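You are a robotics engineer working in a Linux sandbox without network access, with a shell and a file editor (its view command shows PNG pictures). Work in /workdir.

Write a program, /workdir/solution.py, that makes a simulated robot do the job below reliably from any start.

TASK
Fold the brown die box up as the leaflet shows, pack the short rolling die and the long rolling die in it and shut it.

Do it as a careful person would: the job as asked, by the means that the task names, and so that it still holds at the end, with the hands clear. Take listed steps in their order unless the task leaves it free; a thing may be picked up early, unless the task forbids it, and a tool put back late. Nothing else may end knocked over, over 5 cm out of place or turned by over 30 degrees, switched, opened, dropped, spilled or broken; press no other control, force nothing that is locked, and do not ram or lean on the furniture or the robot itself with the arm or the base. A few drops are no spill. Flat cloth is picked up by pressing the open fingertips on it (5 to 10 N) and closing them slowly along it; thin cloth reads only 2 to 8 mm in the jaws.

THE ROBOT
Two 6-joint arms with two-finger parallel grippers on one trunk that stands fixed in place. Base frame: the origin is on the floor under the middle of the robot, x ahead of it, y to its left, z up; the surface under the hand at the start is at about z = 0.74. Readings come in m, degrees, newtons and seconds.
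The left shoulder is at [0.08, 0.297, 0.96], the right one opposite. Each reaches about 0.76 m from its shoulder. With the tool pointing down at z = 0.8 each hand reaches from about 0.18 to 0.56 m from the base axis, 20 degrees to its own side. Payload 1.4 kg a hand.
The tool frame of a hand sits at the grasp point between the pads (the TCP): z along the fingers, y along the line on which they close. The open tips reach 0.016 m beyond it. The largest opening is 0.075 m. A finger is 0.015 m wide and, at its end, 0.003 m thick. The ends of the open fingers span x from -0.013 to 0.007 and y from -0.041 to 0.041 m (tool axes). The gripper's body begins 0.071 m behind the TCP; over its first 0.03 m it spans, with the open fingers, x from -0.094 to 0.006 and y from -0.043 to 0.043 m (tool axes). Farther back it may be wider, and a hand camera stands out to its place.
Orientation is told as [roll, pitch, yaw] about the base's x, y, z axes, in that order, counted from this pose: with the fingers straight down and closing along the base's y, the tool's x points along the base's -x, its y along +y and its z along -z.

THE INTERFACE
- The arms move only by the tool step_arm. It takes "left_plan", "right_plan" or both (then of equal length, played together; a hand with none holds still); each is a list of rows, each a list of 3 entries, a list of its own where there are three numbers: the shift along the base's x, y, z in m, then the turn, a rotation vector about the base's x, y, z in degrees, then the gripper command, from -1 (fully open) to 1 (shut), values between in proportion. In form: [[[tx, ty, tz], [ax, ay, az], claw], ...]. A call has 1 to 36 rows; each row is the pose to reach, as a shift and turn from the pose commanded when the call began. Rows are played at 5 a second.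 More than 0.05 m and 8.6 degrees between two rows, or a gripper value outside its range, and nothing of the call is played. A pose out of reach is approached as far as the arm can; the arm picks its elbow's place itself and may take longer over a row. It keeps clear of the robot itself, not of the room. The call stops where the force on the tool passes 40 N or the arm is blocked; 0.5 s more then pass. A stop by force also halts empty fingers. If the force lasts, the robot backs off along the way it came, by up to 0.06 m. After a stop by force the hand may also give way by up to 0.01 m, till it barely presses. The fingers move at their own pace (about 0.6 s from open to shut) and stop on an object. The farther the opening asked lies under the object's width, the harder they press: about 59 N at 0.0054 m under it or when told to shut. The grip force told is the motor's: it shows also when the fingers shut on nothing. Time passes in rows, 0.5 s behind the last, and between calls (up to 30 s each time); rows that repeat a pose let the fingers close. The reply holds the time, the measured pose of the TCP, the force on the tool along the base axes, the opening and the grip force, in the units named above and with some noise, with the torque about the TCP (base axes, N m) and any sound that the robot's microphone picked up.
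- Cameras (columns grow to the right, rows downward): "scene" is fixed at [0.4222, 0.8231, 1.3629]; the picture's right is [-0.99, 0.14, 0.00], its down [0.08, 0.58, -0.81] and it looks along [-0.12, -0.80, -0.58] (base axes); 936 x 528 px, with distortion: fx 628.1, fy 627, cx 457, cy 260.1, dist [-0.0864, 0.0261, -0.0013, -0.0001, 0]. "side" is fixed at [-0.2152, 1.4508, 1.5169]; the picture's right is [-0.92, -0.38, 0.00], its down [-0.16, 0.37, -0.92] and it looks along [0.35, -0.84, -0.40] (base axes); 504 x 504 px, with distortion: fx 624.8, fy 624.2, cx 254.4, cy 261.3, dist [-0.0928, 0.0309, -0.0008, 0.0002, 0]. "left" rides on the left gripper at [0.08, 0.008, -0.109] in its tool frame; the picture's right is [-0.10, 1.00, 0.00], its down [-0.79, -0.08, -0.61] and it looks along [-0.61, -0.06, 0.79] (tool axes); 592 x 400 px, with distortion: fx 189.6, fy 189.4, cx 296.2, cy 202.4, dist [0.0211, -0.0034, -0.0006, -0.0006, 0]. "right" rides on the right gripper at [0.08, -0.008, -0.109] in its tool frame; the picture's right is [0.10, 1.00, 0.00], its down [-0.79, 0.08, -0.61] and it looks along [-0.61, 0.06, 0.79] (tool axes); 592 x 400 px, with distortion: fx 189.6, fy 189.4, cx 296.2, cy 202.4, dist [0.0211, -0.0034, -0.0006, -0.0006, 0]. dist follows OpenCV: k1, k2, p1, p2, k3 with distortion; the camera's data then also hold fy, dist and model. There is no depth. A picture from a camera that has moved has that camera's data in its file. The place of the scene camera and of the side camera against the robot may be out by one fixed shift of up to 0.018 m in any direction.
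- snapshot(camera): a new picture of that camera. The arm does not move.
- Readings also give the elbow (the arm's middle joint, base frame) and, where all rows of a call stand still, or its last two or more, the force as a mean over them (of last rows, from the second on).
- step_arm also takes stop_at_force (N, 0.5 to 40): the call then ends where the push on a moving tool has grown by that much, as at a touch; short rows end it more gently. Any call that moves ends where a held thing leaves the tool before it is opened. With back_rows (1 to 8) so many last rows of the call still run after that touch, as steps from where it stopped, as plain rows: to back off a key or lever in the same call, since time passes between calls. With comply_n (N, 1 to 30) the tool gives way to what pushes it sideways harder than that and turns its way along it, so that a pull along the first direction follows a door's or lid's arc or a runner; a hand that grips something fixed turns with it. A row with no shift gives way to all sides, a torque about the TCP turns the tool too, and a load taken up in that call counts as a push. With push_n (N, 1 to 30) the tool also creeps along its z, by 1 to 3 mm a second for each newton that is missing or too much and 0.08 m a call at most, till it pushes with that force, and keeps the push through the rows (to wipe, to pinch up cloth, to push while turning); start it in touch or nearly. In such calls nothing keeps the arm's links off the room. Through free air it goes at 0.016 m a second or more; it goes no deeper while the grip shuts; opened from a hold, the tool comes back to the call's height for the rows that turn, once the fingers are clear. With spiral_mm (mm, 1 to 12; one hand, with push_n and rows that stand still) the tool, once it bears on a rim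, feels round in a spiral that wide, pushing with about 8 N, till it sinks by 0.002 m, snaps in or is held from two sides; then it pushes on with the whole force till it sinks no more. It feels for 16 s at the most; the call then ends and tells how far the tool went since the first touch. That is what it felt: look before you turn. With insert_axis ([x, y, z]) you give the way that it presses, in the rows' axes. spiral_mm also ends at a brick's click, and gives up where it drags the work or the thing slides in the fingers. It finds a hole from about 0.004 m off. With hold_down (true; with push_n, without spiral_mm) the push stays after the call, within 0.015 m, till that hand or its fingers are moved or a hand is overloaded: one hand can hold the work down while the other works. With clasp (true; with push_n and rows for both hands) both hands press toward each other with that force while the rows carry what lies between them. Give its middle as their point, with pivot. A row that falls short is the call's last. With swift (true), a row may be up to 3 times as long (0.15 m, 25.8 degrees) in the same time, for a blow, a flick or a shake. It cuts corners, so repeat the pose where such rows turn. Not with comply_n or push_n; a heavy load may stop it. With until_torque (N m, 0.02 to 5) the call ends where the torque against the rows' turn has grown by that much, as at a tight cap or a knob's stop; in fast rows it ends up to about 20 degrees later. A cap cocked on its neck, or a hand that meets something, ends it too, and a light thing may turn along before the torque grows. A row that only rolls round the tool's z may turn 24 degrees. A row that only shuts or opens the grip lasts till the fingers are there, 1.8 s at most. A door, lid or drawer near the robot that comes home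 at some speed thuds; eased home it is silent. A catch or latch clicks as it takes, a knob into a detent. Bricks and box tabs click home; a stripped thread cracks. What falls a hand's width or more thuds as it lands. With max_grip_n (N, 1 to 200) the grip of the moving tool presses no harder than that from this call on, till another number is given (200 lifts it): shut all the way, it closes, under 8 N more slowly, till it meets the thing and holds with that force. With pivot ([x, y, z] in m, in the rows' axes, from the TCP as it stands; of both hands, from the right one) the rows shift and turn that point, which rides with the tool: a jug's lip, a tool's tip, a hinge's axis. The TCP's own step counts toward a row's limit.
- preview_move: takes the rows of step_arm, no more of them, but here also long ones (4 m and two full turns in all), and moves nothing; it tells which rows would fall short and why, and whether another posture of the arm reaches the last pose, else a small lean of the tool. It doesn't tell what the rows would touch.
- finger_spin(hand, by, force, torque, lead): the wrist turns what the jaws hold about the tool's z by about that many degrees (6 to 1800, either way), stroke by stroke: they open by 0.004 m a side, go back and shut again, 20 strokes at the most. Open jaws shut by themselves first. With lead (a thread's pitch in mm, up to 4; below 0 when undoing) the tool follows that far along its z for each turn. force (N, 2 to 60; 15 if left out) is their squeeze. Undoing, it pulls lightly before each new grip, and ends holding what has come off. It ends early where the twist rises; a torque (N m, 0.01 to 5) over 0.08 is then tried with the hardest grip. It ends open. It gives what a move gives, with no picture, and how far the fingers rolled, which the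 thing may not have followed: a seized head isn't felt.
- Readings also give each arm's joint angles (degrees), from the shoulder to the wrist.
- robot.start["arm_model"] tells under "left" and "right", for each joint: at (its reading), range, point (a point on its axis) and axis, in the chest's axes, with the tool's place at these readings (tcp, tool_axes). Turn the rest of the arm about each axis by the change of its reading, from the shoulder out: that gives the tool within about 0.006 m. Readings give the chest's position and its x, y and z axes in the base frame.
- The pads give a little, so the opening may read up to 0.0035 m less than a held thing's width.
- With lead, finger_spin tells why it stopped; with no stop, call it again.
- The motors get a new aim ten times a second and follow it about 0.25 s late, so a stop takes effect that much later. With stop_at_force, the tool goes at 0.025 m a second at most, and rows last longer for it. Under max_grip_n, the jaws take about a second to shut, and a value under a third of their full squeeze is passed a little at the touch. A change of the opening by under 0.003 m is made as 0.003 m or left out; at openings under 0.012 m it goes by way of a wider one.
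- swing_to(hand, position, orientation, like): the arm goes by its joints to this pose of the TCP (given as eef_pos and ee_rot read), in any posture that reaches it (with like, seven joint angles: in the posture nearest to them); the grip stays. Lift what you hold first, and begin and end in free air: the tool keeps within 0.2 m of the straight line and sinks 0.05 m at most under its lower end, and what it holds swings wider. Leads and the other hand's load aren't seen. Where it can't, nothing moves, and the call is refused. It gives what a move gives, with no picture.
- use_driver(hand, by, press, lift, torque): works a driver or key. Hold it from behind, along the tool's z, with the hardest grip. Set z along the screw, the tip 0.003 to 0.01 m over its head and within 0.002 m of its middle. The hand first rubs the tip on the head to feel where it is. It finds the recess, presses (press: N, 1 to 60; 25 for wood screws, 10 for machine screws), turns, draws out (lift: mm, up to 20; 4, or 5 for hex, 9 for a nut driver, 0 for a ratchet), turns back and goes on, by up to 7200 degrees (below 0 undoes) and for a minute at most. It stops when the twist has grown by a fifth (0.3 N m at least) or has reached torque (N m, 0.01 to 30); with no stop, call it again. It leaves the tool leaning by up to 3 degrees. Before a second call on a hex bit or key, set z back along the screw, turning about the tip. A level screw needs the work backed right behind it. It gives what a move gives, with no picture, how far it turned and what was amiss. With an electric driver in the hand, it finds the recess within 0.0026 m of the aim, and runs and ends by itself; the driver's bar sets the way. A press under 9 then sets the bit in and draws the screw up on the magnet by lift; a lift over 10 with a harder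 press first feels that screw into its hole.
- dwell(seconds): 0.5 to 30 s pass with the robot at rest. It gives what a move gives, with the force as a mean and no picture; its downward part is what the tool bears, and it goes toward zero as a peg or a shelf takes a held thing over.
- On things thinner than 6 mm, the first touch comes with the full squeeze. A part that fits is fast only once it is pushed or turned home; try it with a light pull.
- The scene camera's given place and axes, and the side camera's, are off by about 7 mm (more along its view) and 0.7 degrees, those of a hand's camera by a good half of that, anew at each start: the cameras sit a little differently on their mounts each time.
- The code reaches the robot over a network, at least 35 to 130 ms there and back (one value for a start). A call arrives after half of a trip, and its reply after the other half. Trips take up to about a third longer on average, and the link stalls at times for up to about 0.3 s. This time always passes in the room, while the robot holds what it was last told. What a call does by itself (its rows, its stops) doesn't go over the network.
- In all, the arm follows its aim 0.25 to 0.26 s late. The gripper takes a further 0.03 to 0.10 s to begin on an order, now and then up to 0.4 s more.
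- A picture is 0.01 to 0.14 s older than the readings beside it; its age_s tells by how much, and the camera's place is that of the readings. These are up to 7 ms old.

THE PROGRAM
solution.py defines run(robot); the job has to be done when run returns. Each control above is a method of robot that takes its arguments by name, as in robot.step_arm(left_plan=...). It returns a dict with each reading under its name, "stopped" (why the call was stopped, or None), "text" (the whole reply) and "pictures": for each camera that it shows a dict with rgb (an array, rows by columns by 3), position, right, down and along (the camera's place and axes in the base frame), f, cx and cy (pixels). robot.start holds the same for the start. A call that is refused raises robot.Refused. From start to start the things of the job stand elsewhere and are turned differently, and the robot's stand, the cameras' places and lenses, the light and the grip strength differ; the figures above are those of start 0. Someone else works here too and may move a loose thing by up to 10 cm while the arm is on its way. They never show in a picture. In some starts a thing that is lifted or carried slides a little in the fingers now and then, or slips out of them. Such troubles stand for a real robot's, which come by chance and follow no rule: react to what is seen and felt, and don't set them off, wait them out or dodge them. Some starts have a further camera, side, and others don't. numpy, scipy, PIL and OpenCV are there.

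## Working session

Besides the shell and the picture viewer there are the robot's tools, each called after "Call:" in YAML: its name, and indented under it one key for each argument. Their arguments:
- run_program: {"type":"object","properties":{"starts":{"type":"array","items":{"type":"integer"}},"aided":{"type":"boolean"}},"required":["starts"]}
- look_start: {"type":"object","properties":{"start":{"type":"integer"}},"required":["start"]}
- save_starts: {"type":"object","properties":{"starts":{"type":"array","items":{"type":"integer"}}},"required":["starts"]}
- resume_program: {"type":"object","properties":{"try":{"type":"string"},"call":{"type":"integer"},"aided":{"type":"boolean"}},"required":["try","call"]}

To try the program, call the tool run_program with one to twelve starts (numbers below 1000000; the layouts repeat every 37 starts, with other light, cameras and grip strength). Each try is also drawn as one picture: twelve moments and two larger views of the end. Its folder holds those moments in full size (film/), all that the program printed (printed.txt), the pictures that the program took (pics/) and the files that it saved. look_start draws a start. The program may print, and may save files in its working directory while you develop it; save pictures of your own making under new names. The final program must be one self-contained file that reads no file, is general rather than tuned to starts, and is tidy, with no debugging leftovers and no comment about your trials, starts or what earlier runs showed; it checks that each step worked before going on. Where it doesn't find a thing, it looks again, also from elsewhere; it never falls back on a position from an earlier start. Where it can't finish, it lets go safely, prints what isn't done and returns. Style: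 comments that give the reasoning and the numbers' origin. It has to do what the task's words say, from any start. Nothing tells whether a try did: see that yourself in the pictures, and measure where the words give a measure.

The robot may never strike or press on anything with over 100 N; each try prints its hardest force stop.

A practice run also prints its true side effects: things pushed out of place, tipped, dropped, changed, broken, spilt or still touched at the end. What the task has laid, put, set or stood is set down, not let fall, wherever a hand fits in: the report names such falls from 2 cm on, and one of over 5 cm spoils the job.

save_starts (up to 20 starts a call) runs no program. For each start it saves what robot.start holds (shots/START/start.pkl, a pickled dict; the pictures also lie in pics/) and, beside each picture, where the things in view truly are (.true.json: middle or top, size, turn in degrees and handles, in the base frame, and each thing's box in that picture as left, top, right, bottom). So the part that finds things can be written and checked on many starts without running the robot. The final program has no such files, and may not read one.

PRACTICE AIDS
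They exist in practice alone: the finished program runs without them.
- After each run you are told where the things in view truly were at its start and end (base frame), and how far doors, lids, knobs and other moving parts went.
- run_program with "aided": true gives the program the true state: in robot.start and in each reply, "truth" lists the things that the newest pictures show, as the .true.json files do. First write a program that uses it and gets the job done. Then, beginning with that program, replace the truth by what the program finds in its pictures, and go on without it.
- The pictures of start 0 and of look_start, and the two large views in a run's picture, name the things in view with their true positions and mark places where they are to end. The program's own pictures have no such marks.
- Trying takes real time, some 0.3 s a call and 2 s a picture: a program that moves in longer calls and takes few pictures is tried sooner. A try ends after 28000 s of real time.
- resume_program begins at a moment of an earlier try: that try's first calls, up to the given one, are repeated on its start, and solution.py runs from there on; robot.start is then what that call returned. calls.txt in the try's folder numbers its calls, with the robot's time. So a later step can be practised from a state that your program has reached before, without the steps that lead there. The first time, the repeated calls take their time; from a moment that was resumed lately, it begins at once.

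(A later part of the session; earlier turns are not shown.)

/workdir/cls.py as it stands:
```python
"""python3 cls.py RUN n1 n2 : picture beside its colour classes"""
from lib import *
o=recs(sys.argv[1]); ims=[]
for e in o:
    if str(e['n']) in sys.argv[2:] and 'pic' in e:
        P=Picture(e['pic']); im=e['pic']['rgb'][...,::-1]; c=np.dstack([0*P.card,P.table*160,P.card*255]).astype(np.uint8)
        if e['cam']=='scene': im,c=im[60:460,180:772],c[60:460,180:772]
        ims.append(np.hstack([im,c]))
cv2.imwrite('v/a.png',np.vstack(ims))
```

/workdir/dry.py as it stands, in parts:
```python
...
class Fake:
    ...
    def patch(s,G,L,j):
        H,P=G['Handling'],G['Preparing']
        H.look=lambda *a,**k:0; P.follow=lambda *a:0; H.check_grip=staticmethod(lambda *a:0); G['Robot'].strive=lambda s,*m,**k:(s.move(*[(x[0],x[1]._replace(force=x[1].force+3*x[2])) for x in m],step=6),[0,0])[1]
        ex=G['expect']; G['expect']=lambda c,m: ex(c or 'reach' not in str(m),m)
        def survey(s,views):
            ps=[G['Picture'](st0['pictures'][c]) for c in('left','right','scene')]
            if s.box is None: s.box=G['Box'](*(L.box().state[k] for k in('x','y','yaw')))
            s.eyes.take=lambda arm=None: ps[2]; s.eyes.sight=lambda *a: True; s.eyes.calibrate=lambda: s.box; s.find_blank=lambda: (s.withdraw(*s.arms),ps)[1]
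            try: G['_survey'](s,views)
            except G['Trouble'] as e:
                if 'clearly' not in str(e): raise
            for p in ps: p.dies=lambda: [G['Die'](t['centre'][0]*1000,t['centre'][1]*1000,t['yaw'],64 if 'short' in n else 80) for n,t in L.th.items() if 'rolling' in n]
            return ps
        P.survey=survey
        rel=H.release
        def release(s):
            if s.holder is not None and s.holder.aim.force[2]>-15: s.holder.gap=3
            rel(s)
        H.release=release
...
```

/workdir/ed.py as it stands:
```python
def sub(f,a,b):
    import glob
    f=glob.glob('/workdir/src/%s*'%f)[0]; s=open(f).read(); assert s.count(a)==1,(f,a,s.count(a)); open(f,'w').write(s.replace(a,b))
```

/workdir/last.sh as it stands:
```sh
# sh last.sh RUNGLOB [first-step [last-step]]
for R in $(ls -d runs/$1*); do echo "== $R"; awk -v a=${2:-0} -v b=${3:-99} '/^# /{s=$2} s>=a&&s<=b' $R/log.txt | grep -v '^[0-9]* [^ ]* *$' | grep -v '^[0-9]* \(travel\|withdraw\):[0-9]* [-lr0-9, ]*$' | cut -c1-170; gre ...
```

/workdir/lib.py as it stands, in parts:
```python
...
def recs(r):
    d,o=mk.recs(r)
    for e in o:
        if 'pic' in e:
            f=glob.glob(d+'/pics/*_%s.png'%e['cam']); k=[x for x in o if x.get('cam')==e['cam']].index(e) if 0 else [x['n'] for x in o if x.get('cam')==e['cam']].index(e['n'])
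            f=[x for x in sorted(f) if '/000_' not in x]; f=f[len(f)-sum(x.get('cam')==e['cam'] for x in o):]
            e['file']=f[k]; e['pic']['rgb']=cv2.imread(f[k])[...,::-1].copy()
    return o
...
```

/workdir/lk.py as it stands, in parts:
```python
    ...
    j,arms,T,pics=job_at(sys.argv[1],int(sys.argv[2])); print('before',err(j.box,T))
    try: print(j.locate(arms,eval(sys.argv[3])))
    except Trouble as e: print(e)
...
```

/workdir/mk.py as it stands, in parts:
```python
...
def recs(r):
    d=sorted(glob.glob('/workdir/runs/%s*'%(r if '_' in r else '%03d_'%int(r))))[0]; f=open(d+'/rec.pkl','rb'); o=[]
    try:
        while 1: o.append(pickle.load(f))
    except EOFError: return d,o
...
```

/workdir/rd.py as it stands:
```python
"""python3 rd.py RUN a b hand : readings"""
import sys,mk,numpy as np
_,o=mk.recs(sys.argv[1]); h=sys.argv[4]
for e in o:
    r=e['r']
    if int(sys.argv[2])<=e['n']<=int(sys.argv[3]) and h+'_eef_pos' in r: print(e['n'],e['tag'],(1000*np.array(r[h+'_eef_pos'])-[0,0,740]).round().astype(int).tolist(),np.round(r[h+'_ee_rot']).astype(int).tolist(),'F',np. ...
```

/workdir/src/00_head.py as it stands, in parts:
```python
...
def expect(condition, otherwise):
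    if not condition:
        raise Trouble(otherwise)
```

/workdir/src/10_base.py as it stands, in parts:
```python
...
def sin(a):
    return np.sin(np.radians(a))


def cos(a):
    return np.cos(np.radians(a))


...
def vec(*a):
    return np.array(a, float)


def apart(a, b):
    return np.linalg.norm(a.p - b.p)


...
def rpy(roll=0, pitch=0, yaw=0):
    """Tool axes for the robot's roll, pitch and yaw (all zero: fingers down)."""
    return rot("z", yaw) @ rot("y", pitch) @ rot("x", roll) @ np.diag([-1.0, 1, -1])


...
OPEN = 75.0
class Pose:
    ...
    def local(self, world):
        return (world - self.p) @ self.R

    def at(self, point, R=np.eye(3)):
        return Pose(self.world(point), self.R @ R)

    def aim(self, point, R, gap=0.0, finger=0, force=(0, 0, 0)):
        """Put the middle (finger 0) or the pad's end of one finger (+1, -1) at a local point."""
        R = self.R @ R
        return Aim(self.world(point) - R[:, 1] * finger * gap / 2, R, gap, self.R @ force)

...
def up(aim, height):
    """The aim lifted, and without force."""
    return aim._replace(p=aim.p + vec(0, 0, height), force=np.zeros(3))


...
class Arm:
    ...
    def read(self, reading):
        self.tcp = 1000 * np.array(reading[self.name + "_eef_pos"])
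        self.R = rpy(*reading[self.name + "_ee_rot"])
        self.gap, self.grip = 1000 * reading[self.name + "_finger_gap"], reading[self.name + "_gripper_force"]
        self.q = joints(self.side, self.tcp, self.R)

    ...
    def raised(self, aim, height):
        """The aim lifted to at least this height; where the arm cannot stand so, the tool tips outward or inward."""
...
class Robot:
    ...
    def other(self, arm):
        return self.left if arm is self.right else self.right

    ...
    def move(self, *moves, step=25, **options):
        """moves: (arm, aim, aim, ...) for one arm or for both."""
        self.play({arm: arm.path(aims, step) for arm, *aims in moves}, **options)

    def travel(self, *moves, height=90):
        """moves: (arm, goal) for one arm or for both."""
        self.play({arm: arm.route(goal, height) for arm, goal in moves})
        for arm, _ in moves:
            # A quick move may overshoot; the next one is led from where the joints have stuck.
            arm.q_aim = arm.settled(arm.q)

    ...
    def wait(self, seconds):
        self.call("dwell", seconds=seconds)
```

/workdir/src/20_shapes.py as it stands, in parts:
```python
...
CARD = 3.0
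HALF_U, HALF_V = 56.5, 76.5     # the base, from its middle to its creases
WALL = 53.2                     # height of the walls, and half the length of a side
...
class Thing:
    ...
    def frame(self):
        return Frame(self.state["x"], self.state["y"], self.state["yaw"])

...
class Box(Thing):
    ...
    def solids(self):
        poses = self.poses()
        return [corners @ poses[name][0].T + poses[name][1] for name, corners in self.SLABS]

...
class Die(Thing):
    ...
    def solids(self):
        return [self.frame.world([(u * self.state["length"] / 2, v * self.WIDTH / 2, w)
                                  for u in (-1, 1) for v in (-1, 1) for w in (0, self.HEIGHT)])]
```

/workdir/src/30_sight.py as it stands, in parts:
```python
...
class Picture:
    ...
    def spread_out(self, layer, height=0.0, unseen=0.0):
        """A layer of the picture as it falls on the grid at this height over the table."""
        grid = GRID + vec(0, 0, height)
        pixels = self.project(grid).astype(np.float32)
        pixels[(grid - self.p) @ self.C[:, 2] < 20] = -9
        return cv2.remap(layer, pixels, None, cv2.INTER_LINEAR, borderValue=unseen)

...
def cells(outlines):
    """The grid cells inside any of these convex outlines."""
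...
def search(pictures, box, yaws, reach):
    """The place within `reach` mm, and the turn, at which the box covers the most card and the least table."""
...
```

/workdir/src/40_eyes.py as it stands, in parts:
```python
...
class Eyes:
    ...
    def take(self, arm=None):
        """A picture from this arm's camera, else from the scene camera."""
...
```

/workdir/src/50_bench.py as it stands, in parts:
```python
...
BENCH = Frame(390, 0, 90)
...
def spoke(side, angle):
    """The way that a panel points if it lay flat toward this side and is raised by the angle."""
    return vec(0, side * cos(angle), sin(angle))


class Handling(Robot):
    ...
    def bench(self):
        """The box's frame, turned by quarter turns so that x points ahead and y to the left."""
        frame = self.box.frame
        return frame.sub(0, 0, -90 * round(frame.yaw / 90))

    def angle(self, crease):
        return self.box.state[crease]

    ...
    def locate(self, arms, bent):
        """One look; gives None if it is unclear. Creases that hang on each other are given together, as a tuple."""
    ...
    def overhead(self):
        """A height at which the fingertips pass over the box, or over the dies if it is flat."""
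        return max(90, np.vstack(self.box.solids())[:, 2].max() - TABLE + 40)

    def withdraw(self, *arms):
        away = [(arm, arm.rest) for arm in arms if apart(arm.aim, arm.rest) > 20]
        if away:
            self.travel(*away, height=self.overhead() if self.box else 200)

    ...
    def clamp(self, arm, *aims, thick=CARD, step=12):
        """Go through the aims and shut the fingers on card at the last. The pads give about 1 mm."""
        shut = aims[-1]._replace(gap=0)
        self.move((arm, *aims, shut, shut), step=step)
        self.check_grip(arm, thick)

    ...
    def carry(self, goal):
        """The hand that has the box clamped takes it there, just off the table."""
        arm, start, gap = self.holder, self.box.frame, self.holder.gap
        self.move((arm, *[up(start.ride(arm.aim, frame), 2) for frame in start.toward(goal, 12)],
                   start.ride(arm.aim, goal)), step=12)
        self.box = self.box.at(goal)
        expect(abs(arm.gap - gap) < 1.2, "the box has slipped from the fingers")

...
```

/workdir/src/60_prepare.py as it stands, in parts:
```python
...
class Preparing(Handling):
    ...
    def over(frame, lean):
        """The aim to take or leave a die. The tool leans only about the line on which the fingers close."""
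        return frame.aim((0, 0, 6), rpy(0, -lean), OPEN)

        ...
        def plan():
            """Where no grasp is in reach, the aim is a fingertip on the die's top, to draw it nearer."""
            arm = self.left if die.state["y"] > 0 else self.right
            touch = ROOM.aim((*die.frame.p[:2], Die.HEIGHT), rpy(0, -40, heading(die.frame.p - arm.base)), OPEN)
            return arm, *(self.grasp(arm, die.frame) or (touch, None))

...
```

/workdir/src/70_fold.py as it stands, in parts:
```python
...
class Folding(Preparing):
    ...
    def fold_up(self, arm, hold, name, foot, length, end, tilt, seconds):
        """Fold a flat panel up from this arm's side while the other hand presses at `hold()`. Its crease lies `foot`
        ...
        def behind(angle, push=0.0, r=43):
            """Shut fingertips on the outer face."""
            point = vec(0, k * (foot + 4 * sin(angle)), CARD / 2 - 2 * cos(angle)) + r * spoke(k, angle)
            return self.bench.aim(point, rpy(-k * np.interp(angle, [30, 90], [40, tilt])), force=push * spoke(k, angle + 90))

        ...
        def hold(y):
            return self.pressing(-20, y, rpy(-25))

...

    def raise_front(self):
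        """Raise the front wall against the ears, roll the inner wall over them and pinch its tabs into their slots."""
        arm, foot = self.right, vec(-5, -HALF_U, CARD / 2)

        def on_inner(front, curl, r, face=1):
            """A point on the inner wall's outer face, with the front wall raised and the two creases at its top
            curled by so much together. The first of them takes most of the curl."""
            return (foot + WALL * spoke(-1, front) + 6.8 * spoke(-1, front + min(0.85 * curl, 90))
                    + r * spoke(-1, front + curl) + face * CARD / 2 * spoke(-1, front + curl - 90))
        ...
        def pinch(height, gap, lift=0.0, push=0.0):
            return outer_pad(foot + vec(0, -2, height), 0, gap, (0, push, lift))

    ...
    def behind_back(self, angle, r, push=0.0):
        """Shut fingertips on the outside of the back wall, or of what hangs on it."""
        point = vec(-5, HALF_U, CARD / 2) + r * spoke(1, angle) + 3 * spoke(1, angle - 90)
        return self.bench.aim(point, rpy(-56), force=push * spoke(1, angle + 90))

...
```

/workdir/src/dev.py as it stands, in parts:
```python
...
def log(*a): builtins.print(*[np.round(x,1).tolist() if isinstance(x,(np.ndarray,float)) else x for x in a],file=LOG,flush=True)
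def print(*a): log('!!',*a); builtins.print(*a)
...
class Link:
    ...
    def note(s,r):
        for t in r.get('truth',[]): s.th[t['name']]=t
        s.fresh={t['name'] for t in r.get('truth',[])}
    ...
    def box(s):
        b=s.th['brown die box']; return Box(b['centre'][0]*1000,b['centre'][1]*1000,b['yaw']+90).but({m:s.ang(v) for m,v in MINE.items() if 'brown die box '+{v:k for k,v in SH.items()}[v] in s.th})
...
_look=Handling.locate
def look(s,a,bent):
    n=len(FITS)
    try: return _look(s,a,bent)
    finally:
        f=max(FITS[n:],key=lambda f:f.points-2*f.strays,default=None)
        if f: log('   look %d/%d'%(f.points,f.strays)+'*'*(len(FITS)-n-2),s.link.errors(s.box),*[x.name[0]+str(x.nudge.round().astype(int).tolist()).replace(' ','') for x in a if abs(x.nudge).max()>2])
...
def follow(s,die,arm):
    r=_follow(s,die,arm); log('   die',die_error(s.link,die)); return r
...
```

```bash
cd /workdir; python3 - <<'E'
from ed import sub
sub('70','''    def behind_back(self, angle, r, push=0.0):''','''    def behind_back(self, angle, r, push=0.0, tilt=56):''')
sub('70','''rpy(-56), force=push''','''rpy(-tilt), force=push''')
sub('70','''            # The flap's tip has to stay up high enough for the gripper's body to pass below it.
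            self.move((arm, at(3, 178), *[at(a, r, 200 / r) for a, r in ((14, 175), (30, 175), (45, 165), (62, 130))]), step=12)
            self.wait(3)
            self.move((arm, at(45, 140), at(25, 160), at(8, 150)), step=14)
        self.move((arm, at(8, 110), at(12, 62), at(24, 50)), step=10)
''','''            # The fingertips lift the flap over the gripper's body and go down again to the wall, whichever of the
            # two creases has given.
            self.move((arm, at(3, 178), at(14, 175, 1), at(30, 175, 1, 62), at(45, 160, 1.3, 72), at(61, 118, 1.7, 72),
                       at(52, 89, 1, 70), at(36, 68, 0, 63), at(24, 50)), step=12)
        else:
            self.move((arm, at(8, 110), at(12, 62), at(24, 50)), step=10)
''')
sub('70','''        self.move((arm, pinch(6.5, 14), pinch(6.5, 14)), max_grip_n=8)
        for grip in 5, 8, 12:
            if self.heard.count("click") >= 2:
                break
            # Under a light grip the pads slide down the wall, and the inner one drags the tabs home.
            self.move((arm, pinch(28, 14)), step=6)
            self.move((arm, *[pinch(28, 0)] * 6), max_grip_n=grip)
            self.move((arm, pinch(28, 0, -12), pinch(4, 0, -22)), step=3)
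            self.move((arm, pinch(6.5, 0), pinch(6.5, 14), pinch(6.5, 14)), step=6)
''','''        self.move((arm, pinch(6.5, 15), pinch(6.5, 15)), max_grip_n=8)
        for grip in 14, 20, 26:
            if self.heard.count("click") >= 2:
                break
            # Under a light grip the pads slide down the wall, and the inner one drags the tabs home.
            self.move((arm, pinch(30, 16)), step=6)
            self.move((arm, *[pinch(30, 0)] * 4), max_grip_n=grip)
            self.move((arm, pinch(30, 0, -14), pinch(6.5, 0, -24)), step=3)
            self.move((arm, pinch(6.5, 0), pinch(6.5, 15), pinch(6.5, 15)), step=6, max_grip_n=8)
''')
sub('70','''    def fold_up(self, arm, hold, name, foot, length, end, tilt, seconds):
        """Fold a flat panel up from this arm's side while the other hand presses at `hold()`. Its crease lies `foot`
        from the middle of the base. It is held at the angle `end` for some seconds, with the tool at that tilt."""
''','''    def fold_up(self, arm, hold, name, foot, length, end, lever, torque, tilt, seconds):
        """Fold a flat panel up from this arm's side while the other hand presses at `hold()`. Its crease lies `foot`
        from the middle of the base. It is held at the angle `end` for some seconds, by a push at `lever` from the
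        crease that makes that torque (N mm), with the tool at that tilt."""
''')
sub('70','''        def behind(angle, push=0.0, r=43):
            """Shut fingertips on the outer face."""
            point = vec(0, k * (foot + 4 * sin(angle)), CARD / 2 - 2 * cos(angle)) + r * spoke(k, angle)
            return self.bench.aim(point, rpy(-k * np.interp(angle, [30, 90], [40, tilt])), force=push * spoke(k, angle + 90))
''','''        def behind(angle, share=0.0, out=0):
            """Shut fingertips on the outer face, with a share of the torque."""
            r = np.interp(angle, [30, 85], [43, lever]) + out
            point = vec(0, k * (foot + 4 * sin(angle)), CARD / 2 - 2 * cos(angle)) + r * spoke(k, angle)
            return self.bench.aim(point, rpy(-k * np.interp(angle, [30, 90], [40, tilt])),
                                  force=share * torque / r * spoke(k, angle + 90))

        def braced(push):
            """The holding hand takes up what friction on the table may not."""
            return held._replace(force=held.force + self.bench.R @ vec(0, k * max(push - 5, 0), 0))
''')
sub('70','''                      (holder, held._replace(force=held.force + self.bench.R @ vec(0, 4.5 * k, 0))), step=4)''','''                      (holder, braced(10)), step=4)''')
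sub('70','''        self.move((arm, up(behind(4, r=r + 16), 25)))
        self.move((arm, behind(4, r=r + 14), behind(5),
                   *[behind(a, np.interp(a, [10, 40], [0, 3.5])) for a in np.linspace(8, end, int(end / 7))]), step=6)
        self.wait(seconds)
        rest = 0.56 * end
        self.move((arm, *[behind(a, np.interp(a, [rest + 6, end], [0, 3])) for a in np.linspace(end - 5, rest - 16, 8)],
                   up(behind(rest - 24, r=r + 3), 40)), step=8)
''','''        self.move((arm, up(behind(4, out=r - 27), 25)))
        self.move((arm, behind(4, out=r - 29), behind(5), *[behind(a, (a - 8) / 32) for a in np.linspace(8, 40, 5)]), step=6)
        self.move((arm, *[behind(a, 1) for a in np.arange(end, 40, -6)[::-1]]), (holder, braced(torque / lever)), step=6)
        self.wait(seconds)
        rest = 0.56 * end
        self.move((arm, *[behind(a, np.interp(a, [rest + 6, end], [0, 0.85])) for a in np.linspace(end - 5, rest - 16, 8)],
                   up(behind(rest - 24, out=20), 40)), (holder, held), step=8)
''')
sub('70','name, HALF_V, WALL, 148, 25, 8)','name,\n                     foot=HALF_V, length=WALL, end=148, lever=43, torque=150, tilt=25, seconds=8)')
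sub('70','''                     HALF_U + WALL, 56, 120, 45, 5)''','''                     foot=HALF_U + WALL, length=56, end=120, lever=17, torque=190, tilt=45, seconds=6)''')
sub('70','''        between the ears. Once the wall stands, a push on a straight inner wall would only bend both over."""''','''        between the ears. Once the wall stands, a push on a straight inner wall would only bend both over.
        The next crease is only 7 mm further on, so the push has to come close, or that one may give instead."""''')
sub('70','''        self.note({name: 90})
        self.look(arm, bent=[name])''','''        self.note({name: 90, "back": 40, "lid": 12})
        self.look(arm, bent=[("back", "lid"), name])''')
sub('50','''        off = self.locate(arms, bent)
''','''        off = self.locate(arms, bent, loose=self.holder is None)
''')
sub('50','''self.locate([arm for arm, _ in places], bent)''','''self.locate([arm for arm, _ in places], bent, loose=True)''')
sub('50','''    def locate(self, arms, bent):''','''    def locate(self, arms, bent, loose):''')
sub('50','''        for reach, turns in (130, np.arange(-45, 46, 5)), (25, np.arange(-4, 5, 2)):''','''        for reach, turns in [(130, np.arange(-45, 46, 5)), (25, np.arange(-4, 5, 2))] * loose:''')
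sub('dev','''def look(s,a,bent):''','''def look(s,a,bent,loose):''')
sub('dev','_look(s,a,bent)','_look(s,a,bent,loose)')
E
sed -i 's/eval(sys.argv\[3\])))/eval(sys.argv[3]),len(sys.argv)>4))/' lk.py
python3 mk.py; python3 dry.py 22 13; sh last.sh 047_start31 0 3;  sh last.sh 047_start18 0 2; sh last.sh 047_start6 0 2
```

```text
22 T785 ce [395.0, 40.0] 0 | 87 fold_up:34 c9 m51 body/finger@6 | 92 fold_up:43 c13 m34 finger/finger@10 | 135 fold_ear:15 c21 m18 finger/body@35 | 136 fold_ear:15 c19 m43 finger/body@0 | 194 travel:2 c69 m0 BODY | 213 shut:42 c17 m40 finger/finger@1 | 214 shut:44 c13 m41 finger/finger@1 | 215 shut:44 c9 m43 finger/finger@1 | 216 shut:44 c8 m46 finger/finger@0
13 T796 ce [395.0, 40.0] 180 | 95 fold_up:34 c9 m51 body/finger@6 | 100 fold_up:43 c13 m34 finger/finger@10 | 143 fold_ear:15 c21 m18 finger/body@35 | 144 fold_ear:15 c19 m43 finger/body@0 | 221 shut:42 c17 m40 finger/finger@1 | 222 shut:44 c13 m41 finger/finger@1 | 223 shut:44 c9 m43 finger/finger@1 | 224 shut:44 c8 m46 finger/finger@0
== runs/047_start31
# 0 find the blank and the dies t=0
1 travel:2 @=363,276,0,93,0 short=205,410,0,-43,0 long=330,-37,0,23,0
   survey 206/7 166/4 165/19 153/2 219/3 117/7 290/1  3 3
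   dies short +1,-1 +4 L63 long  +7,+10 +0 L77 place [395.0, 40.0] 180
# 1 move the short die aside t=32
20 travel:2 short=191,470,0,-47,0
   die short -2,-8 +1 L63
22 travel:2 short=185,491,0,-47,0
   die short -1,-1 +3 L63
   die short -1,-1 +2 L63
   die short -1,-1 +3 L63
   die short -1,-1 +2 L63
   die short -1,-1 +2 L63
!! Could not move the short die aside: a die cannot be taken.
# 1 move the short die aside t=87
# 2 move the long die aside t=87
   die long  +2,+6 +0 L77
61 clamp:3 g27.7 
62 pick:20 r0,-1,-6 g27.7 long=332,-37,27,22,0
63 travel:2 r-5,-5,-16 g27.7 long=534,-290,13,-1,1
64 lay:3 r-1,2,-4 g27.7 long=538,-283,1,0,1
65 lay:4 r-2,2,-5 g27.9 
# 3 lay the blank straight t=107
   look 550/10 y+4
73 straighten:20 @=363,139,0,138,0
74 straighten:20 @=378,56,1,168,0
   look 486/31* x-4 l[1,-3,0] r[1,2,1]
80 straighten:20 @=393,41,1,-179,0
   look 497/19 x-3 y+3 l[1,-2,0]
   survey 167/2 140/13 160/0 148/7 182/4 146/8 177/16 128/0 219/1  7 7
== runs/047_start18
# 0 find the blank and the dies t=0
1 travel:2 l-1,-4,-1 @=457,-92,0,112,0 short=527,174,0,-86,0 long=488,-364,0,-68,0
   survey 177/11 167/2 241/7 173/21 164/0 224/14 277/1 x+3 y+4 3 3
   dies short +2,+3 +0 L64 long  -4,+15 +0 L85 place [395.0, 40.0] 180
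# 1 move the short die aside t=35
   die short +1,+3 +0 L64
22 travel:2 short=540,232,0,-89,0
23 clamp:3 l2,3,-4 short=541,237,0,-89,0
!! Could not move the short die aside: the left hand holds 0.0 mm, not 28.
25 rise:1 l1,4,-1 
# 1 move the short die aside t=57
   die short +2,+3 +0 L64
   die short +1,+5 +1 L64
35 clamp:3 g27.7 short=540,237,0,-87,0
36 pick:20 l-6,0,-11 g27.7 short=538,237,22,-87,1
37 travel:2 l-5,-1,-6 g27.7 short=342,435,22,1,2
38 lay:3 g27.7 short=344,436,1,1,1
39 lay:4 g28.0 
# 2 move the long die aside t=79
== runs/047_start6
# 0 find the blank and the dies t=0
1 travel:2 @=493,129,0,53,0 short=630,411,0,35,0 long=581,-168,0,84,0
   survey 199/6 169/2 218/19 214/11 196/8 210/4 278/2 y-3 3 3
   dies short -1,-9 +4 L68 long  -1,+8 +4 L89 place [395.0, 40.0] 0
# 1 move the short die aside t=34
   die short +5,+2 -1 L68
23 clamp:3 g27.7 short=632,409,0,33,0
24 pick:20 l-10,-3,-18 g27.7 short=622,408,10,33,3
25 travel:2 l-12,-3,-9 g27.7 short=387,432,17,0,2
26 lay:3 l-6,-2,-1 g27.7 short=393,433,1,0,1
27 lay:4 l-6,-2,-1 g28.1 
# 2 move the long die aside t=57
   die long  +1,+2 +0 L89
34 clamp:3 g27.7 
35 pick:20 long=570,-170,0,84,0 row 3 (right hand): the held thing left the tool
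36 pick:20 r0,0,4 
!! Could not move the long die aside: the right hand holds 0.0 mm, not 28.
# 2 move the long die aside t=83
   die long  +2,+1 +0 L89
48 clamp:3 g27.7 
49 pick:20 r-8,-2,-15 g27.7 long=564,-172,17,84,2
50 travel:2 r-2,2,-7 g27.7 long=400,-417,19,0,2
51 lay:3 g27.7 long=400,-419,2,0,2
52 lay:4 r-4,0,-1 g28.1 long=399,-419,0,0,1
```

```bash
cd /workdir; sed -n '20,36p' runs/047_start31/log.txt | cut -c1-100; python3 - <<'E'
from lib import *
o=recs('047_start31'); print([(e['n'],e['cam']) for e in o if 'pic' in e and 19<e['n']<36])
E
python3 rd.py 047_start31 19 32 left
```

```text
30 travel:2 
   die short -1,-1 +2 L63
34 travel:2 
36 travel:2 
   die short -1,-1 +3 L63
40 travel:2 
42 travel:2 
   die short -1,-1 +2 L63
46 travel:2 
48 travel:2 
   die short -1,-1 +2 L63
!! Could not move the short die aside: a die cannot be taken.
52 free:8 
53 rise:1 
54 travel:2 
55 free:8 
56 rise:1 
[(21, 'left'), (23, 'left'), (25, 'left'), (26, 'right'), (27, 'scene'), (29, 'left'), (31, 'left'), (32, 'right'), (33, 'scene'), (35, 'left')]
20 travel:2 [208, 405, 80] [-4, 31, -40] F [0, 0, 2] g75.0 0N
22 travel:2 [190, 463, 92] [-2, -15, 54] F [5, 3, 0] g75.0 0N
24 travel:2 [283, 367, 215] [-2, 2, 20] F [-4, -1, -2] g75.0 0N
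28 travel:2 [186, 482, 87] [-1, -14, 56] F [-1, 0, 2] g75.0 0N
30 travel:2 [283, 366, 215] [-2, 2, 20] F [-4, 0, -2] g75.0 0N
```

```bash
cd /workdir; python3 cls.py 047_start31 23 29
```

```text
(no output)
```

View /workdir/v/a.png

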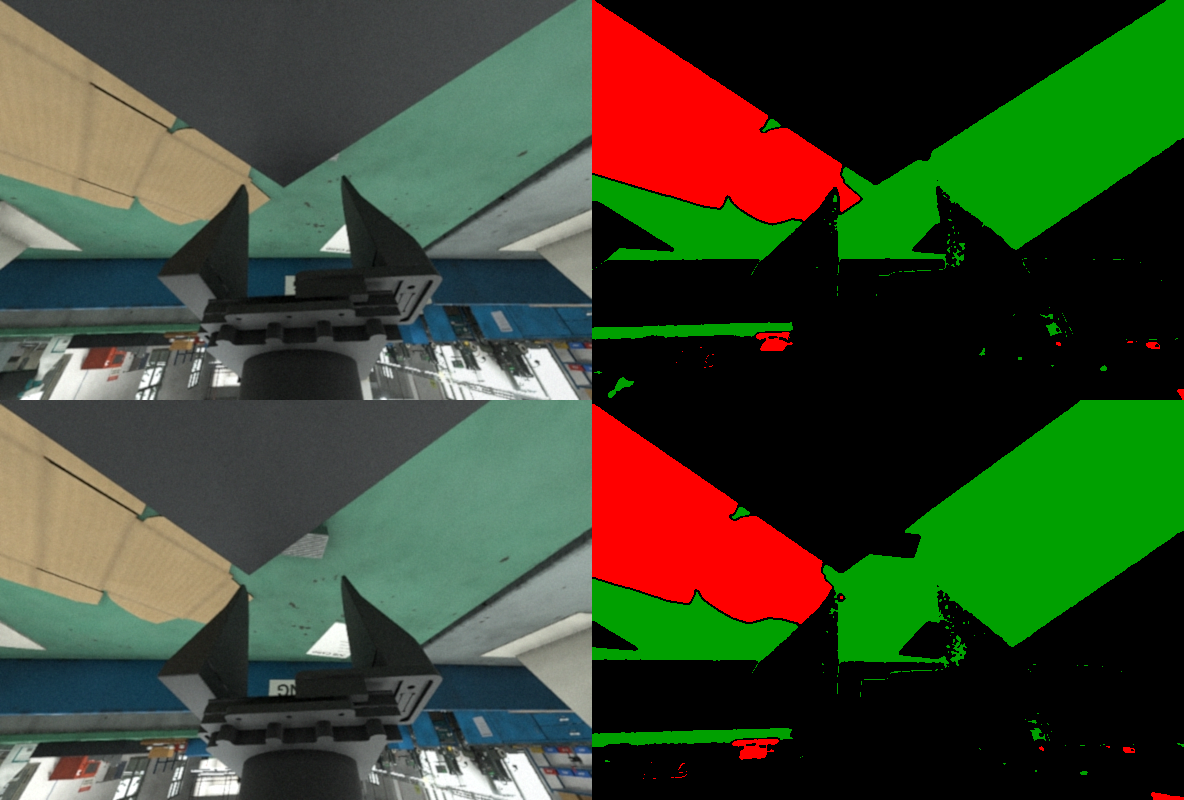

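```bash
cd /workdir; python3 - <<'E'
from ed import sub
sub('70','max(push - 5, 0)','max(push - 5.5, 0)')
sub('60','''        for _ in range(6):
            arm, aim, lean = plan()
            self.withdraw(self.other(arm))
            hover = arm.raised(up(aim, 60), 0)
            self.travel((arm, hover), height=self.overhead() if apart(arm.aim, hover) > 130 else 60)
            if self.follow(die, arm) > 20 or apart(arm.aim, hover) > 20 or plan()[0] is not arm:
                continue
            arm, aim, lean = plan()
            if lean is not None:
                self.travel((arm, up(aim, 40)._replace(gap=55)), height=45)
                self.clamp(arm, aim._replace(gap=55), thick=Die.WIDTH + 0.5)
''','''        def hover(height):
            goal = arm.raised(up(aim, height), 0)
            self.travel((arm, goal), height=self.overhead() if apart(arm.aim, goal) > 100 else height)

        for _ in range(6):
            arm, aim, lean = plan()
            self.withdraw(self.other(arm))
            hover(60)
            if self.follow(die, arm) > 20 or plan()[0] is not arm:
                continue
            arm, aim, lean = plan()
            hover(40)
            if lean is not None:
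                self.clamp(arm, aim, thick=Die.WIDTH + 0.5)
''')
E
python3 - <<'E'
from lib import *
o=recs('047_start13'); print([(e['n'],e['cam']) for e in o if 'pic' in e and 315<e['n']<346])
E
python3 cls.py 047_start13 333 341
```

```text
[(319, 'left'), (320, 'scene'), (328, 'right'), (333, 'right'), (334, 'scene'), (341, 'right'), (342, 'scene')]
```

View /workdir/v/a.png

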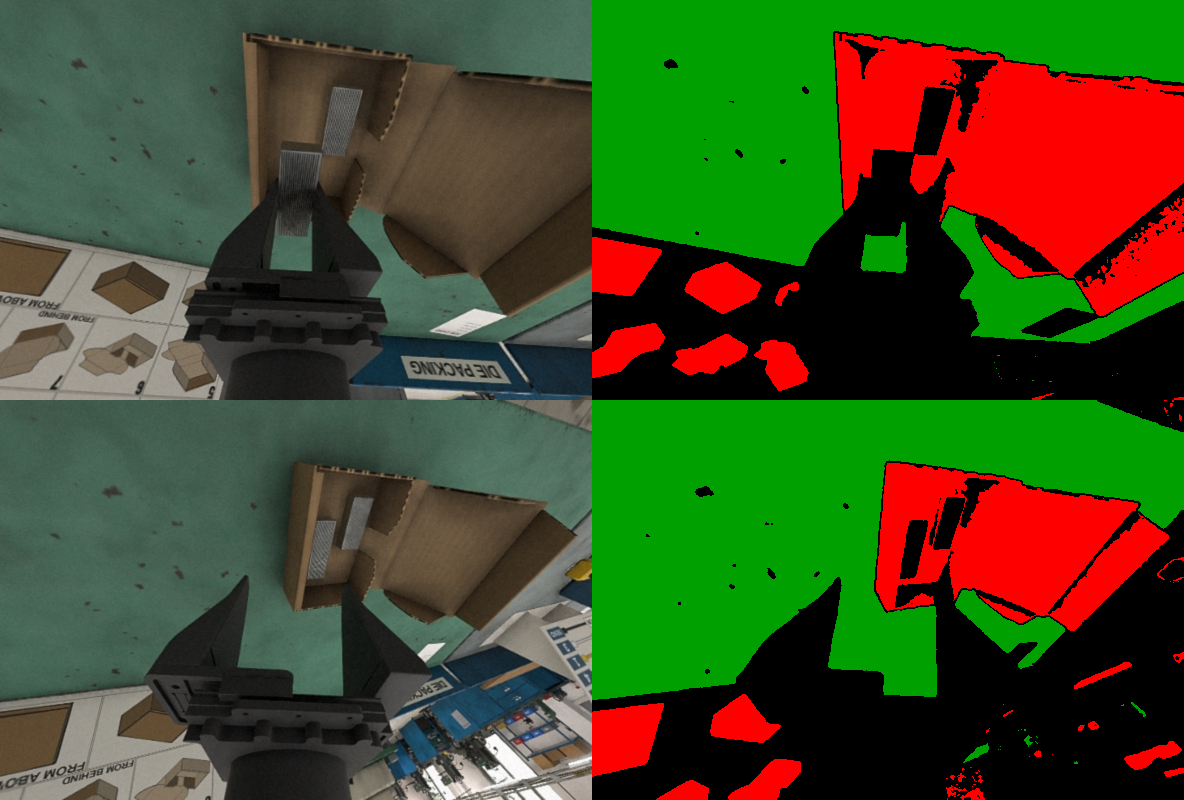

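```bash
cd /workdir; python3 - <<'E'
from ed import sub
sub('80','''        if self.holder is not None:
            self.carry(BENCH)''','''        if self.contains(die):
            return
        if self.holder is not None:
            self.carry(BENCH)''')
sub('80','''        die.state = die.at(self.box.frame.sub(u, v, 90)).state
        self.packed.append(index)
''','''        laid = die.at(self.box.frame.sub(u, v, 90))
        self.travel((arm, self.bench.aim((40, 0, 100), rpy(), OPEN)), height=75)
        steel = 1 - self.eyes.take(arm).spread_out_card(laid)
        expect(steel > 0.4, "the die is not seen in the box")
        die.state = laid.state
'''.replace('''        steel = 1 - self.eyes.take(arm).spread_out_card(laid)
''','''        picture = self.eyes.take(arm)
        steel = 1 - picture.spread_out(picture.card, CARD + Die.HEIGHT)[cells(laid.solids()) > 0].mean()
'''))
sub('60','''        self.packed = []
''','')
sub('60','''    def pick(self, die):''','''    def contains(self, die):
        return self.angle("front") > 80 and (abs(self.box.frame.local(die.frame.p)[:2]) < (HALF_U, HALF_V)).all()

    def pick(self, die):''')
sub('60','''            if self.follow(die, arm) > 20 or plan()[0] is not arm:
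''','''            off = self.follow(die, arm)
            expect(not self.contains(die), "the die has got into the box")
            if off > 20 or plan()[0] is not arm:
''')
sub('dev','packed=job.packed,','')
sub('dev',"j.packed=d['packed']; ",'')
E
sed -i "s/ex=G\['expect'\]/ex=G['expect']/" dry.py
python3 mk.py fails=3; python3 dry.py 17 29 21 11 28 8 14 32 25 26 35 24 | sed 's/| [0-9]* \(fold_up\|fold_ear\|shut\):[0-9]* c[0-9]* m[0-9]* [a-z/@0-9]* *//g'
cat > sm.py <<'E'
"""python3 sm.py RUN : one short block per start"""
import sys,glob,re
for d in sorted(glob.glob('/workdir/runs/%s*'%sys.argv[1])):
    try: L=open(d+'/log.txt').read().split('\n')
    except OSError: continue
    o=[]; step=0; st={}
    for l in L:
        if l[:1]=='#':
            n=int(l.split()[1])
            if n!=step and step in(7,8,10,12,14): o.append({7:'T%(T)s/%(I)s',8:'lock%(T)s',10:'B%(B)s/%(Lid)s',12:'W%(Lw)s/%(Rw)s',14:'B%(B)s/%(Lid)s/%(Fl)s'}[step]%{k:st.get(k,0) for k in 'T I B Lid Lw Rw Fl'.split()})
            step=n
        elif l[:2]=='!!': o.append('\n   [%d] %s '%(step,l[3:].split(': ',1)[-1][:90]))
        elif l[:3]=='END': o.append('\n   '+' '.join(x for x in l.split() if not re.match('(Ls|Rs|Lf|Rf|Lb|Rb|F|T|I)=',x))[:160])
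        elif l[:1].isdigit():
            st.update(re.findall(r' (\w+)=(-?\d+)(?= |$)',l))
            if 'raise_front' in l and 'click' in l: o.append('c@'+l.split()[1].split(':')[1])
            m=re.search(r'(blocked|force on|passed|thud|out of reach)',l)
            if m: o.append('<%s %s %s>'%(*l.split()[:2],m[1]))
    p=open(d+'/printed.txt').read()
    print(d.split('/')[-1],*o,p[p.find('Traceback'):][-300:] if 'Traceback' in p else '')
E
python3 sm.py 047_start1
```

```text
17 T805 ce [380.0, 40.0] 0 
29 T805 ce [395.0, 40.0] 0 
21 T817 ce [380.0, 40.0] 0 | 24 travel:2 c18 m38 BODY | 25 lay:3 c19 m36 BODY | 26 lay:4 c19 m36 BODY | 27 lay:5 c19 m36 BODY | 31 straighten:20 c14 m30 BODY 
11 T831 ce [395.0, 40.0] 0 
28 T803 ce [395.0, 40.0] 0 
8 T812 ce [395.0, 40.0] 0 | 10 travel:2 c17 m20 BODY | 11 travel:2 c14 m29 BODY | 12 clamp:3 c14 m26 BODY | 31 straighten:20 c11 m36 BODY 
14 T787 ce [395.0, 40.0] 0 | 12 clamp:3 c20 m42 BODY | 21 straighten:20 c12 m38 BODY | 193 clamp:3 c19 m47 BODY | 195 travel:2 c59 m0 BODY 
32 T809 ce [395.0, 40.0] 0 
25 T800 ce [395.0, 40.0] 180 
26 T802 ce [395.0, 40.0] 180 
35 T782 ce [395.0, 40.0] 180 
24 T780 ce [395.0, 40.0] 180 
047_start13 T62/5 
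   [8] the tabs have not clicked home.  c@51 lock81 B48/28 W90/91 B38/24/62 
   END [] B=88 Lid=95 Lw=89 Rw=91 Fl=85 @=389,-2,0,89,0 short=367,26,3,0,0 long=402,-18,3,0,0 
047_start18 
   [1] the left hand holds 0.0 mm, not 28.  T65/1 
   [8] the tabs have not clicked home.  
   [8] STOP the tabs have not clicked home  
```

Call:
run_program:
  starts: [17,29,21,11,28,8,14,32,25,26,35,24]
  aided: true

```text
start 17: the program ran to its end; ended at 914 s after 397 calls; force stops 0; side effects: none; picture: runs/051_start17/film.png
truly, at the start (base frame, m): brown die box middle [0.417, 0.073, 0.741], turned -89.0 degrees; short rolling die middle [0.523, 0.26, 0.748], turned -131.0 degrees; brown die box inside top [0.419, 0.073, 0.743], turned -89.0 degrees; long rolling die middle [0.256, -0.208, 0.748], turned 5.0 degrees; brown die box right front ear middle [0.336, -0.031, 0.741], turned to -0.0 degrees (shut 90.0, open 0.0); brown die box inner wall middle [0.274, 0.071, 0.741], turned to -0.0 degrees (shut 90.0, open 0.0); brown die box wall top middle [0.304, 0.071, 0.741], turned to -0.0 degrees (shut 90.0, open 0.0); brown die box front wall middle [0.334, 0.072, 0.741], turned to -0.0 degrees (shut 90.0, open 0.0); brown die box right side middle [0.419, -0.03, 0.741], turned to -0.0 degrees (shut 90.0, open 0.0); brown die box right back ear middle [0.501, -0.029, 0.741], turned to 0.0 degrees (shut 90.0, open 0.0); brown die box left front ear middle [0.333, 0.175, 0.741], turned to -0.0 degrees (shut 90.0, open 0.0); brown die box back wall middle [0.5, 0.074, 0.741], turned to -0.0 degrees (shut 90.0, open 0.0); brown die box left side middle [0.415, 0.176, 0.741], turned to -0.0 degrees (shut 90.0, open 0.0); brown die box right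 lid wing middle [0.582, -0.015, 0.741], turned to 0.0 degrees (shut 90.0, open 0.0); brown die box left back ear middle [0.498, 0.177, 0.741], turned to 0.0 degrees (shut 90.0, open 0.0); brown die box lid middle [0.578, 0.075, 0.741], turned to -0.0 degrees (shut 90.0, open 0.0)
truly, at the end (base frame, m): brown die box middle [0.388, -0.004, 0.741], turned 0.0 degrees; short rolling die middle [0.366, 0.023, 0.751], turned 180.0 degrees; brown die box inside top [0.388, -0.002, 0.743], turned 0.0 degrees; long rolling die middle [0.405, -0.018, 0.751], turned 0.0 degrees; brown die box wall top middle [0.388, -0.058, 0.795], turned to 87.8 degrees (shut 90.0, open 0.0); brown die box left front ear middle [0.341, -0.057, 0.768], turned to 89.6 degrees (shut 90.0, open 0.0); brown die box left back ear middle [0.341, 0.049, 0.768], turned to 89.5 degrees (shut 90.0, open 0.0); brown die box front wall middle [0.388, -0.061, 0.768], turned to 89.5 degrees (shut 90.0, open 0.0); brown die box back wall middle [0.388, 0.053, 0.768], turned to 87.7 degrees (shut 90.0, open 0.0); brown die box inner wall middle [0.388, -0.054, 0.768], turned to 91.5 degrees (shut 90.0, open 0.0); brown die box lid flap middle [0.388, -0.049, 0.769], turned to 85.5 degrees (shut 90.0, open 0.0); leaflet middle [0.639, -0.265, 0.873], turned -96.0 degrees; brown die box right front ear middle [0.435, -0.058, 0.768], turned to 89.6 degrees (shut 90.0, open 0.0); brown die box right back ear middle [0.436, 0.049, 0.768], turned to 89.5 degrees (shut 90.0, open 0.0); brown die box left lid wing middle [0.316, 0.001, 0.774], turned to 89.8 degrees (shut 90.0, open 0.0); brown die box left side middle [0.312, -0.004, 0.768], turned to 89.6 degrees (shut 90.0, open 0.0)
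truly, parts that move: brown die box right front ear turns from 90 (shut) to 0 (open) degrees: -0 at the start, -10.7 to 152.3 on the way, 89.6 at the end; brown die box inner wall turns from 90 (shut) to 0 (open) degrees: -0 at the start, -0.1 to 110.5 on the way, 91.5 at the end; brown die box wall top turns from 90 (shut) to 0 (open) degrees: -0 at the start, -0 to 115.6 on the way, 87.8 at the end; brown die box front wall turns from 90 (shut) to 0 (open) degrees: -0 at the start, -0.1 to 90.4 on the way, 89.5 at the end; brown die box right side turns from 90 (shut) to 0 (open) degrees: -0 at the start, -0 to 139.8 on the way, 89.5 at the end; brown die box right back ear turns from 90 (shut) to 0 (open) degrees: 0 at the start, -10.7 to 155.5 on the way, 89.5 at the end; brown die box left front ear turns from 90 (shut) to 0 (open) degrees: -0 at the start, -9.8 to 152.1 on the way, 89.6 at the end; brown die box back wall turns from 90 (shut) to 0 (open) degrees: -0 at the start, -0.6 to 90.5 on the way, 87.7 at the end
Could not move the long die aside: the right hand holds 0.0 mm, not 28.
Could not pack the short die: the left hand does not reach [432.   5. 840.].
Could not pack the short die: the die has got into the box.

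start 29: the program ran to its end; ended at 870 s after 368 calls; force stops 0; side effects: none; picture: runs/051_start29/film.png
truly, at the start (base frame, m): brown die box middle [0.478, 0.135, 0.741], turned -99.0 degrees; short rolling die middle [0.418, 0.341, 0.748], turned -133.0 degrees; brown die box inside top [0.479, 0.135, 0.743], turned -99.0 degrees; long rolling die middle [0.34, -0.191, 0.748], turned -137.0 degrees; brown die box inner wall middle [0.337, 0.158, 0.741], turned to -0.0 degrees (shut 90.0, open 0.0); brown die box wall top middle [0.366, 0.153, 0.741], turned to -0.0 degrees (shut 90.0, open 0.0); brown die box left front ear middle [0.412, 0.25, 0.741], turned to -0.0 degrees (shut 90.0, open 0.0); brown die box front wall middle [0.395, 0.148, 0.741], turned to -0.0 degrees (shut 90.0, open 0.0); brown die box left side middle [0.494, 0.237, 0.741], turned to -0.0 degrees (shut 90.0, open 0.0); brown die box right front ear middle [0.38, 0.047, 0.741], turned to -0.0 degrees (shut 90.0, open 0.0); brown die box right side middle [0.461, 0.033, 0.741], turned to -0.0 degrees (shut 90.0, open 0.0); brown die box left back ear middle [0.575, 0.224, 0.741], turned to 0.0 degrees (shut 90.0, open 0.0); brown die box back wall middle [0.56, 0.122, 0.741], turned to -0.0 degrees (shut 90.0, open 0.0); brown die box right back ear middle [0.543, 0.02, 0.741], turned to 0.0 degrees (shut 90.0, open 0.0); brown die box left lid wing middle [0.654, 0.199, 0.741], turned to 0.0 degrees (shut 90.0, open 0.0); brown die box lid middle [0.637, 0.11, 0.741], turned to -0.0 degrees (shut 90.0, open 0.0)
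truly, at the end (base frame, m): brown die box middle [0.391, -0.006, 0.741], turned -4.0 degrees; short rolling die middle [0.371, 0.019, 0.751], turned -177.0 degrees; brown die box inside top [0.391, -0.004, 0.743], turned -4.0 degrees; long rolling die middle [0.398, -0.021, 0.751], turned 180.0 degrees; brown die box wall top middle [0.387, -0.059, 0.795], turned to 83.8 degrees (shut 90.0, open 0.0); brown die box left back ear middle [0.347, 0.051, 0.768], turned to 89.6 degrees (shut 90.0, open 0.0); brown die box left front ear middle [0.339, -0.056, 0.768], turned to 89.6 degrees (shut 90.0, open 0.0); brown die box front wall middle [0.386, -0.062, 0.768], turned to 89.5 degrees (shut 90.0, open 0.0); brown die box back wall middle [0.395, 0.052, 0.768], turned to 87.7 degrees (shut 90.0, open 0.0); brown die box inner wall middle [0.387, -0.055, 0.769], turned to 95.3 degrees (shut 90.0, open 0.0); brown die box lid flap middle [0.387, -0.051, 0.77], turned to 86.2 degrees (shut 90.0, open 0.0); brown die box right front ear middle [0.434, -0.063, 0.768], turned to 89.6 degrees (shut 90.0, open 0.0); brown die box left lid wing middle [0.319, 0.004, 0.774], turned to 90.2 degrees (shut 90.0, open 0.0); brown die box right back ear middle [0.442, 0.044, 0.768], turned to 89.5 degrees (shut 90.0, open 0.0); brown die box left side middle [0.314, 0.0, 0.768], turned to 89.5 degrees (shut 90.0, open 0.0); brown die box lid middle [0.391, 0.001, 0.793], turned to 93.6 degrees (shut 90.0, open 0.0)
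truly, parts that move: brown die box inner wall turns from 90 (shut) to 0 (open) degrees: -0 at the start, -0.1 to 106.2 on the way, 95.3 at the end; brown die box wall top turns from 90 (shut) to 0 (open) degrees: -0 at the start, -0 to 112.8 on the way, 83.8 at the end; brown die box left front ear turns from 90 (shut) to 0 (open) degrees: -0 at the start, -9.4 to 151.9 on the way, 89.6 at the end; brown die box front wall turns from 90 (shut) to 0 (open) degrees: -0 at the start, -0.1 to 90.4 on the way, 89.5 at the end; brown die box left side turns from 90 (shut) to 0 (open) degrees: -0 at the start, -0 to 139.2 on the way, 89.5 at the end; brown die box right front ear turns from 90 (shut) to 0 (open) degrees: -0 at the start, -11.3 to 152.4 on the way, 89.6 at the end; brown die box right side turns from 90 (shut) to 0 (open) degrees: -0 at the start, -0 to 140.1 on the way, 89.4 at the end; brown die box left back ear turns from 90 (shut) to 0 (open) degrees: 0 at the start, -9.3 to 150.7 on the way, 89.6 at the end
Could not pack the short die: the left hand does not reach [433.   2. 840.].
Could not pack the short die: the die has got into the box.

start 21: the program ran to its end; ended at 142 s after 82 calls; force stops 0; side effects: none; picture: runs/051_start21/film.png
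truly, at the start (base frame, m): brown die box middle [0.288, -0.021, 0.741], turned -50.0 degrees; short rolling die middle [0.281, 0.254, 0.748], turned 92.0 degrees; brown die box inside top [0.289, -0.02, 0.743], turned -50.0 degrees; long rolling die middle [0.536, -0.045, 0.748], turned 179.0 degrees; brown die box left lid wing middle [0.357, 0.153, 0.741], turned to 0.0 degrees (shut 90.0, open 0.0); brown die box left back ear middle [0.286, 0.111, 0.741], turned to 0.0 degrees (shut 90.0, open 0.0); brown die box lid middle [0.412, 0.082, 0.741], turned to -0.0 degrees (shut 90.0, open 0.0); brown die box lid flap middle [0.469, 0.128, 0.741], turned to -0.0 degrees (shut 90.0, open 0.0); brown die box back wall middle [0.352, 0.032, 0.741], turned to -0.0 degrees (shut 90.0, open 0.0); brown die box left side middle [0.222, 0.059, 0.741], turned to -0.0 degrees (shut 90.0, open 0.0); brown die box right lid wing middle [0.472, 0.013, 0.741], turned to 0.0 degrees (shut 90.0, open 0.0); brown die box right back ear middle [0.417, -0.048, 0.741], turned to 0.0 degrees (shut 90.0, open 0.0); leaflet middle [0.566, -0.369, 0.873], turned -104.0 degrees; brown die box left front ear middle [0.159, 0.006, 0.741], turned to -0.0 degrees (shut 90.0, open 0.0); brown die box right side middle [0.354, -0.1, 0.741], turned to -0.0 degrees (shut 90.0, open 0.0); brown die box front wall middle [0.224, -0.074, 0.741], turned to -0.0 degrees (shut 90.0, open 0.0)
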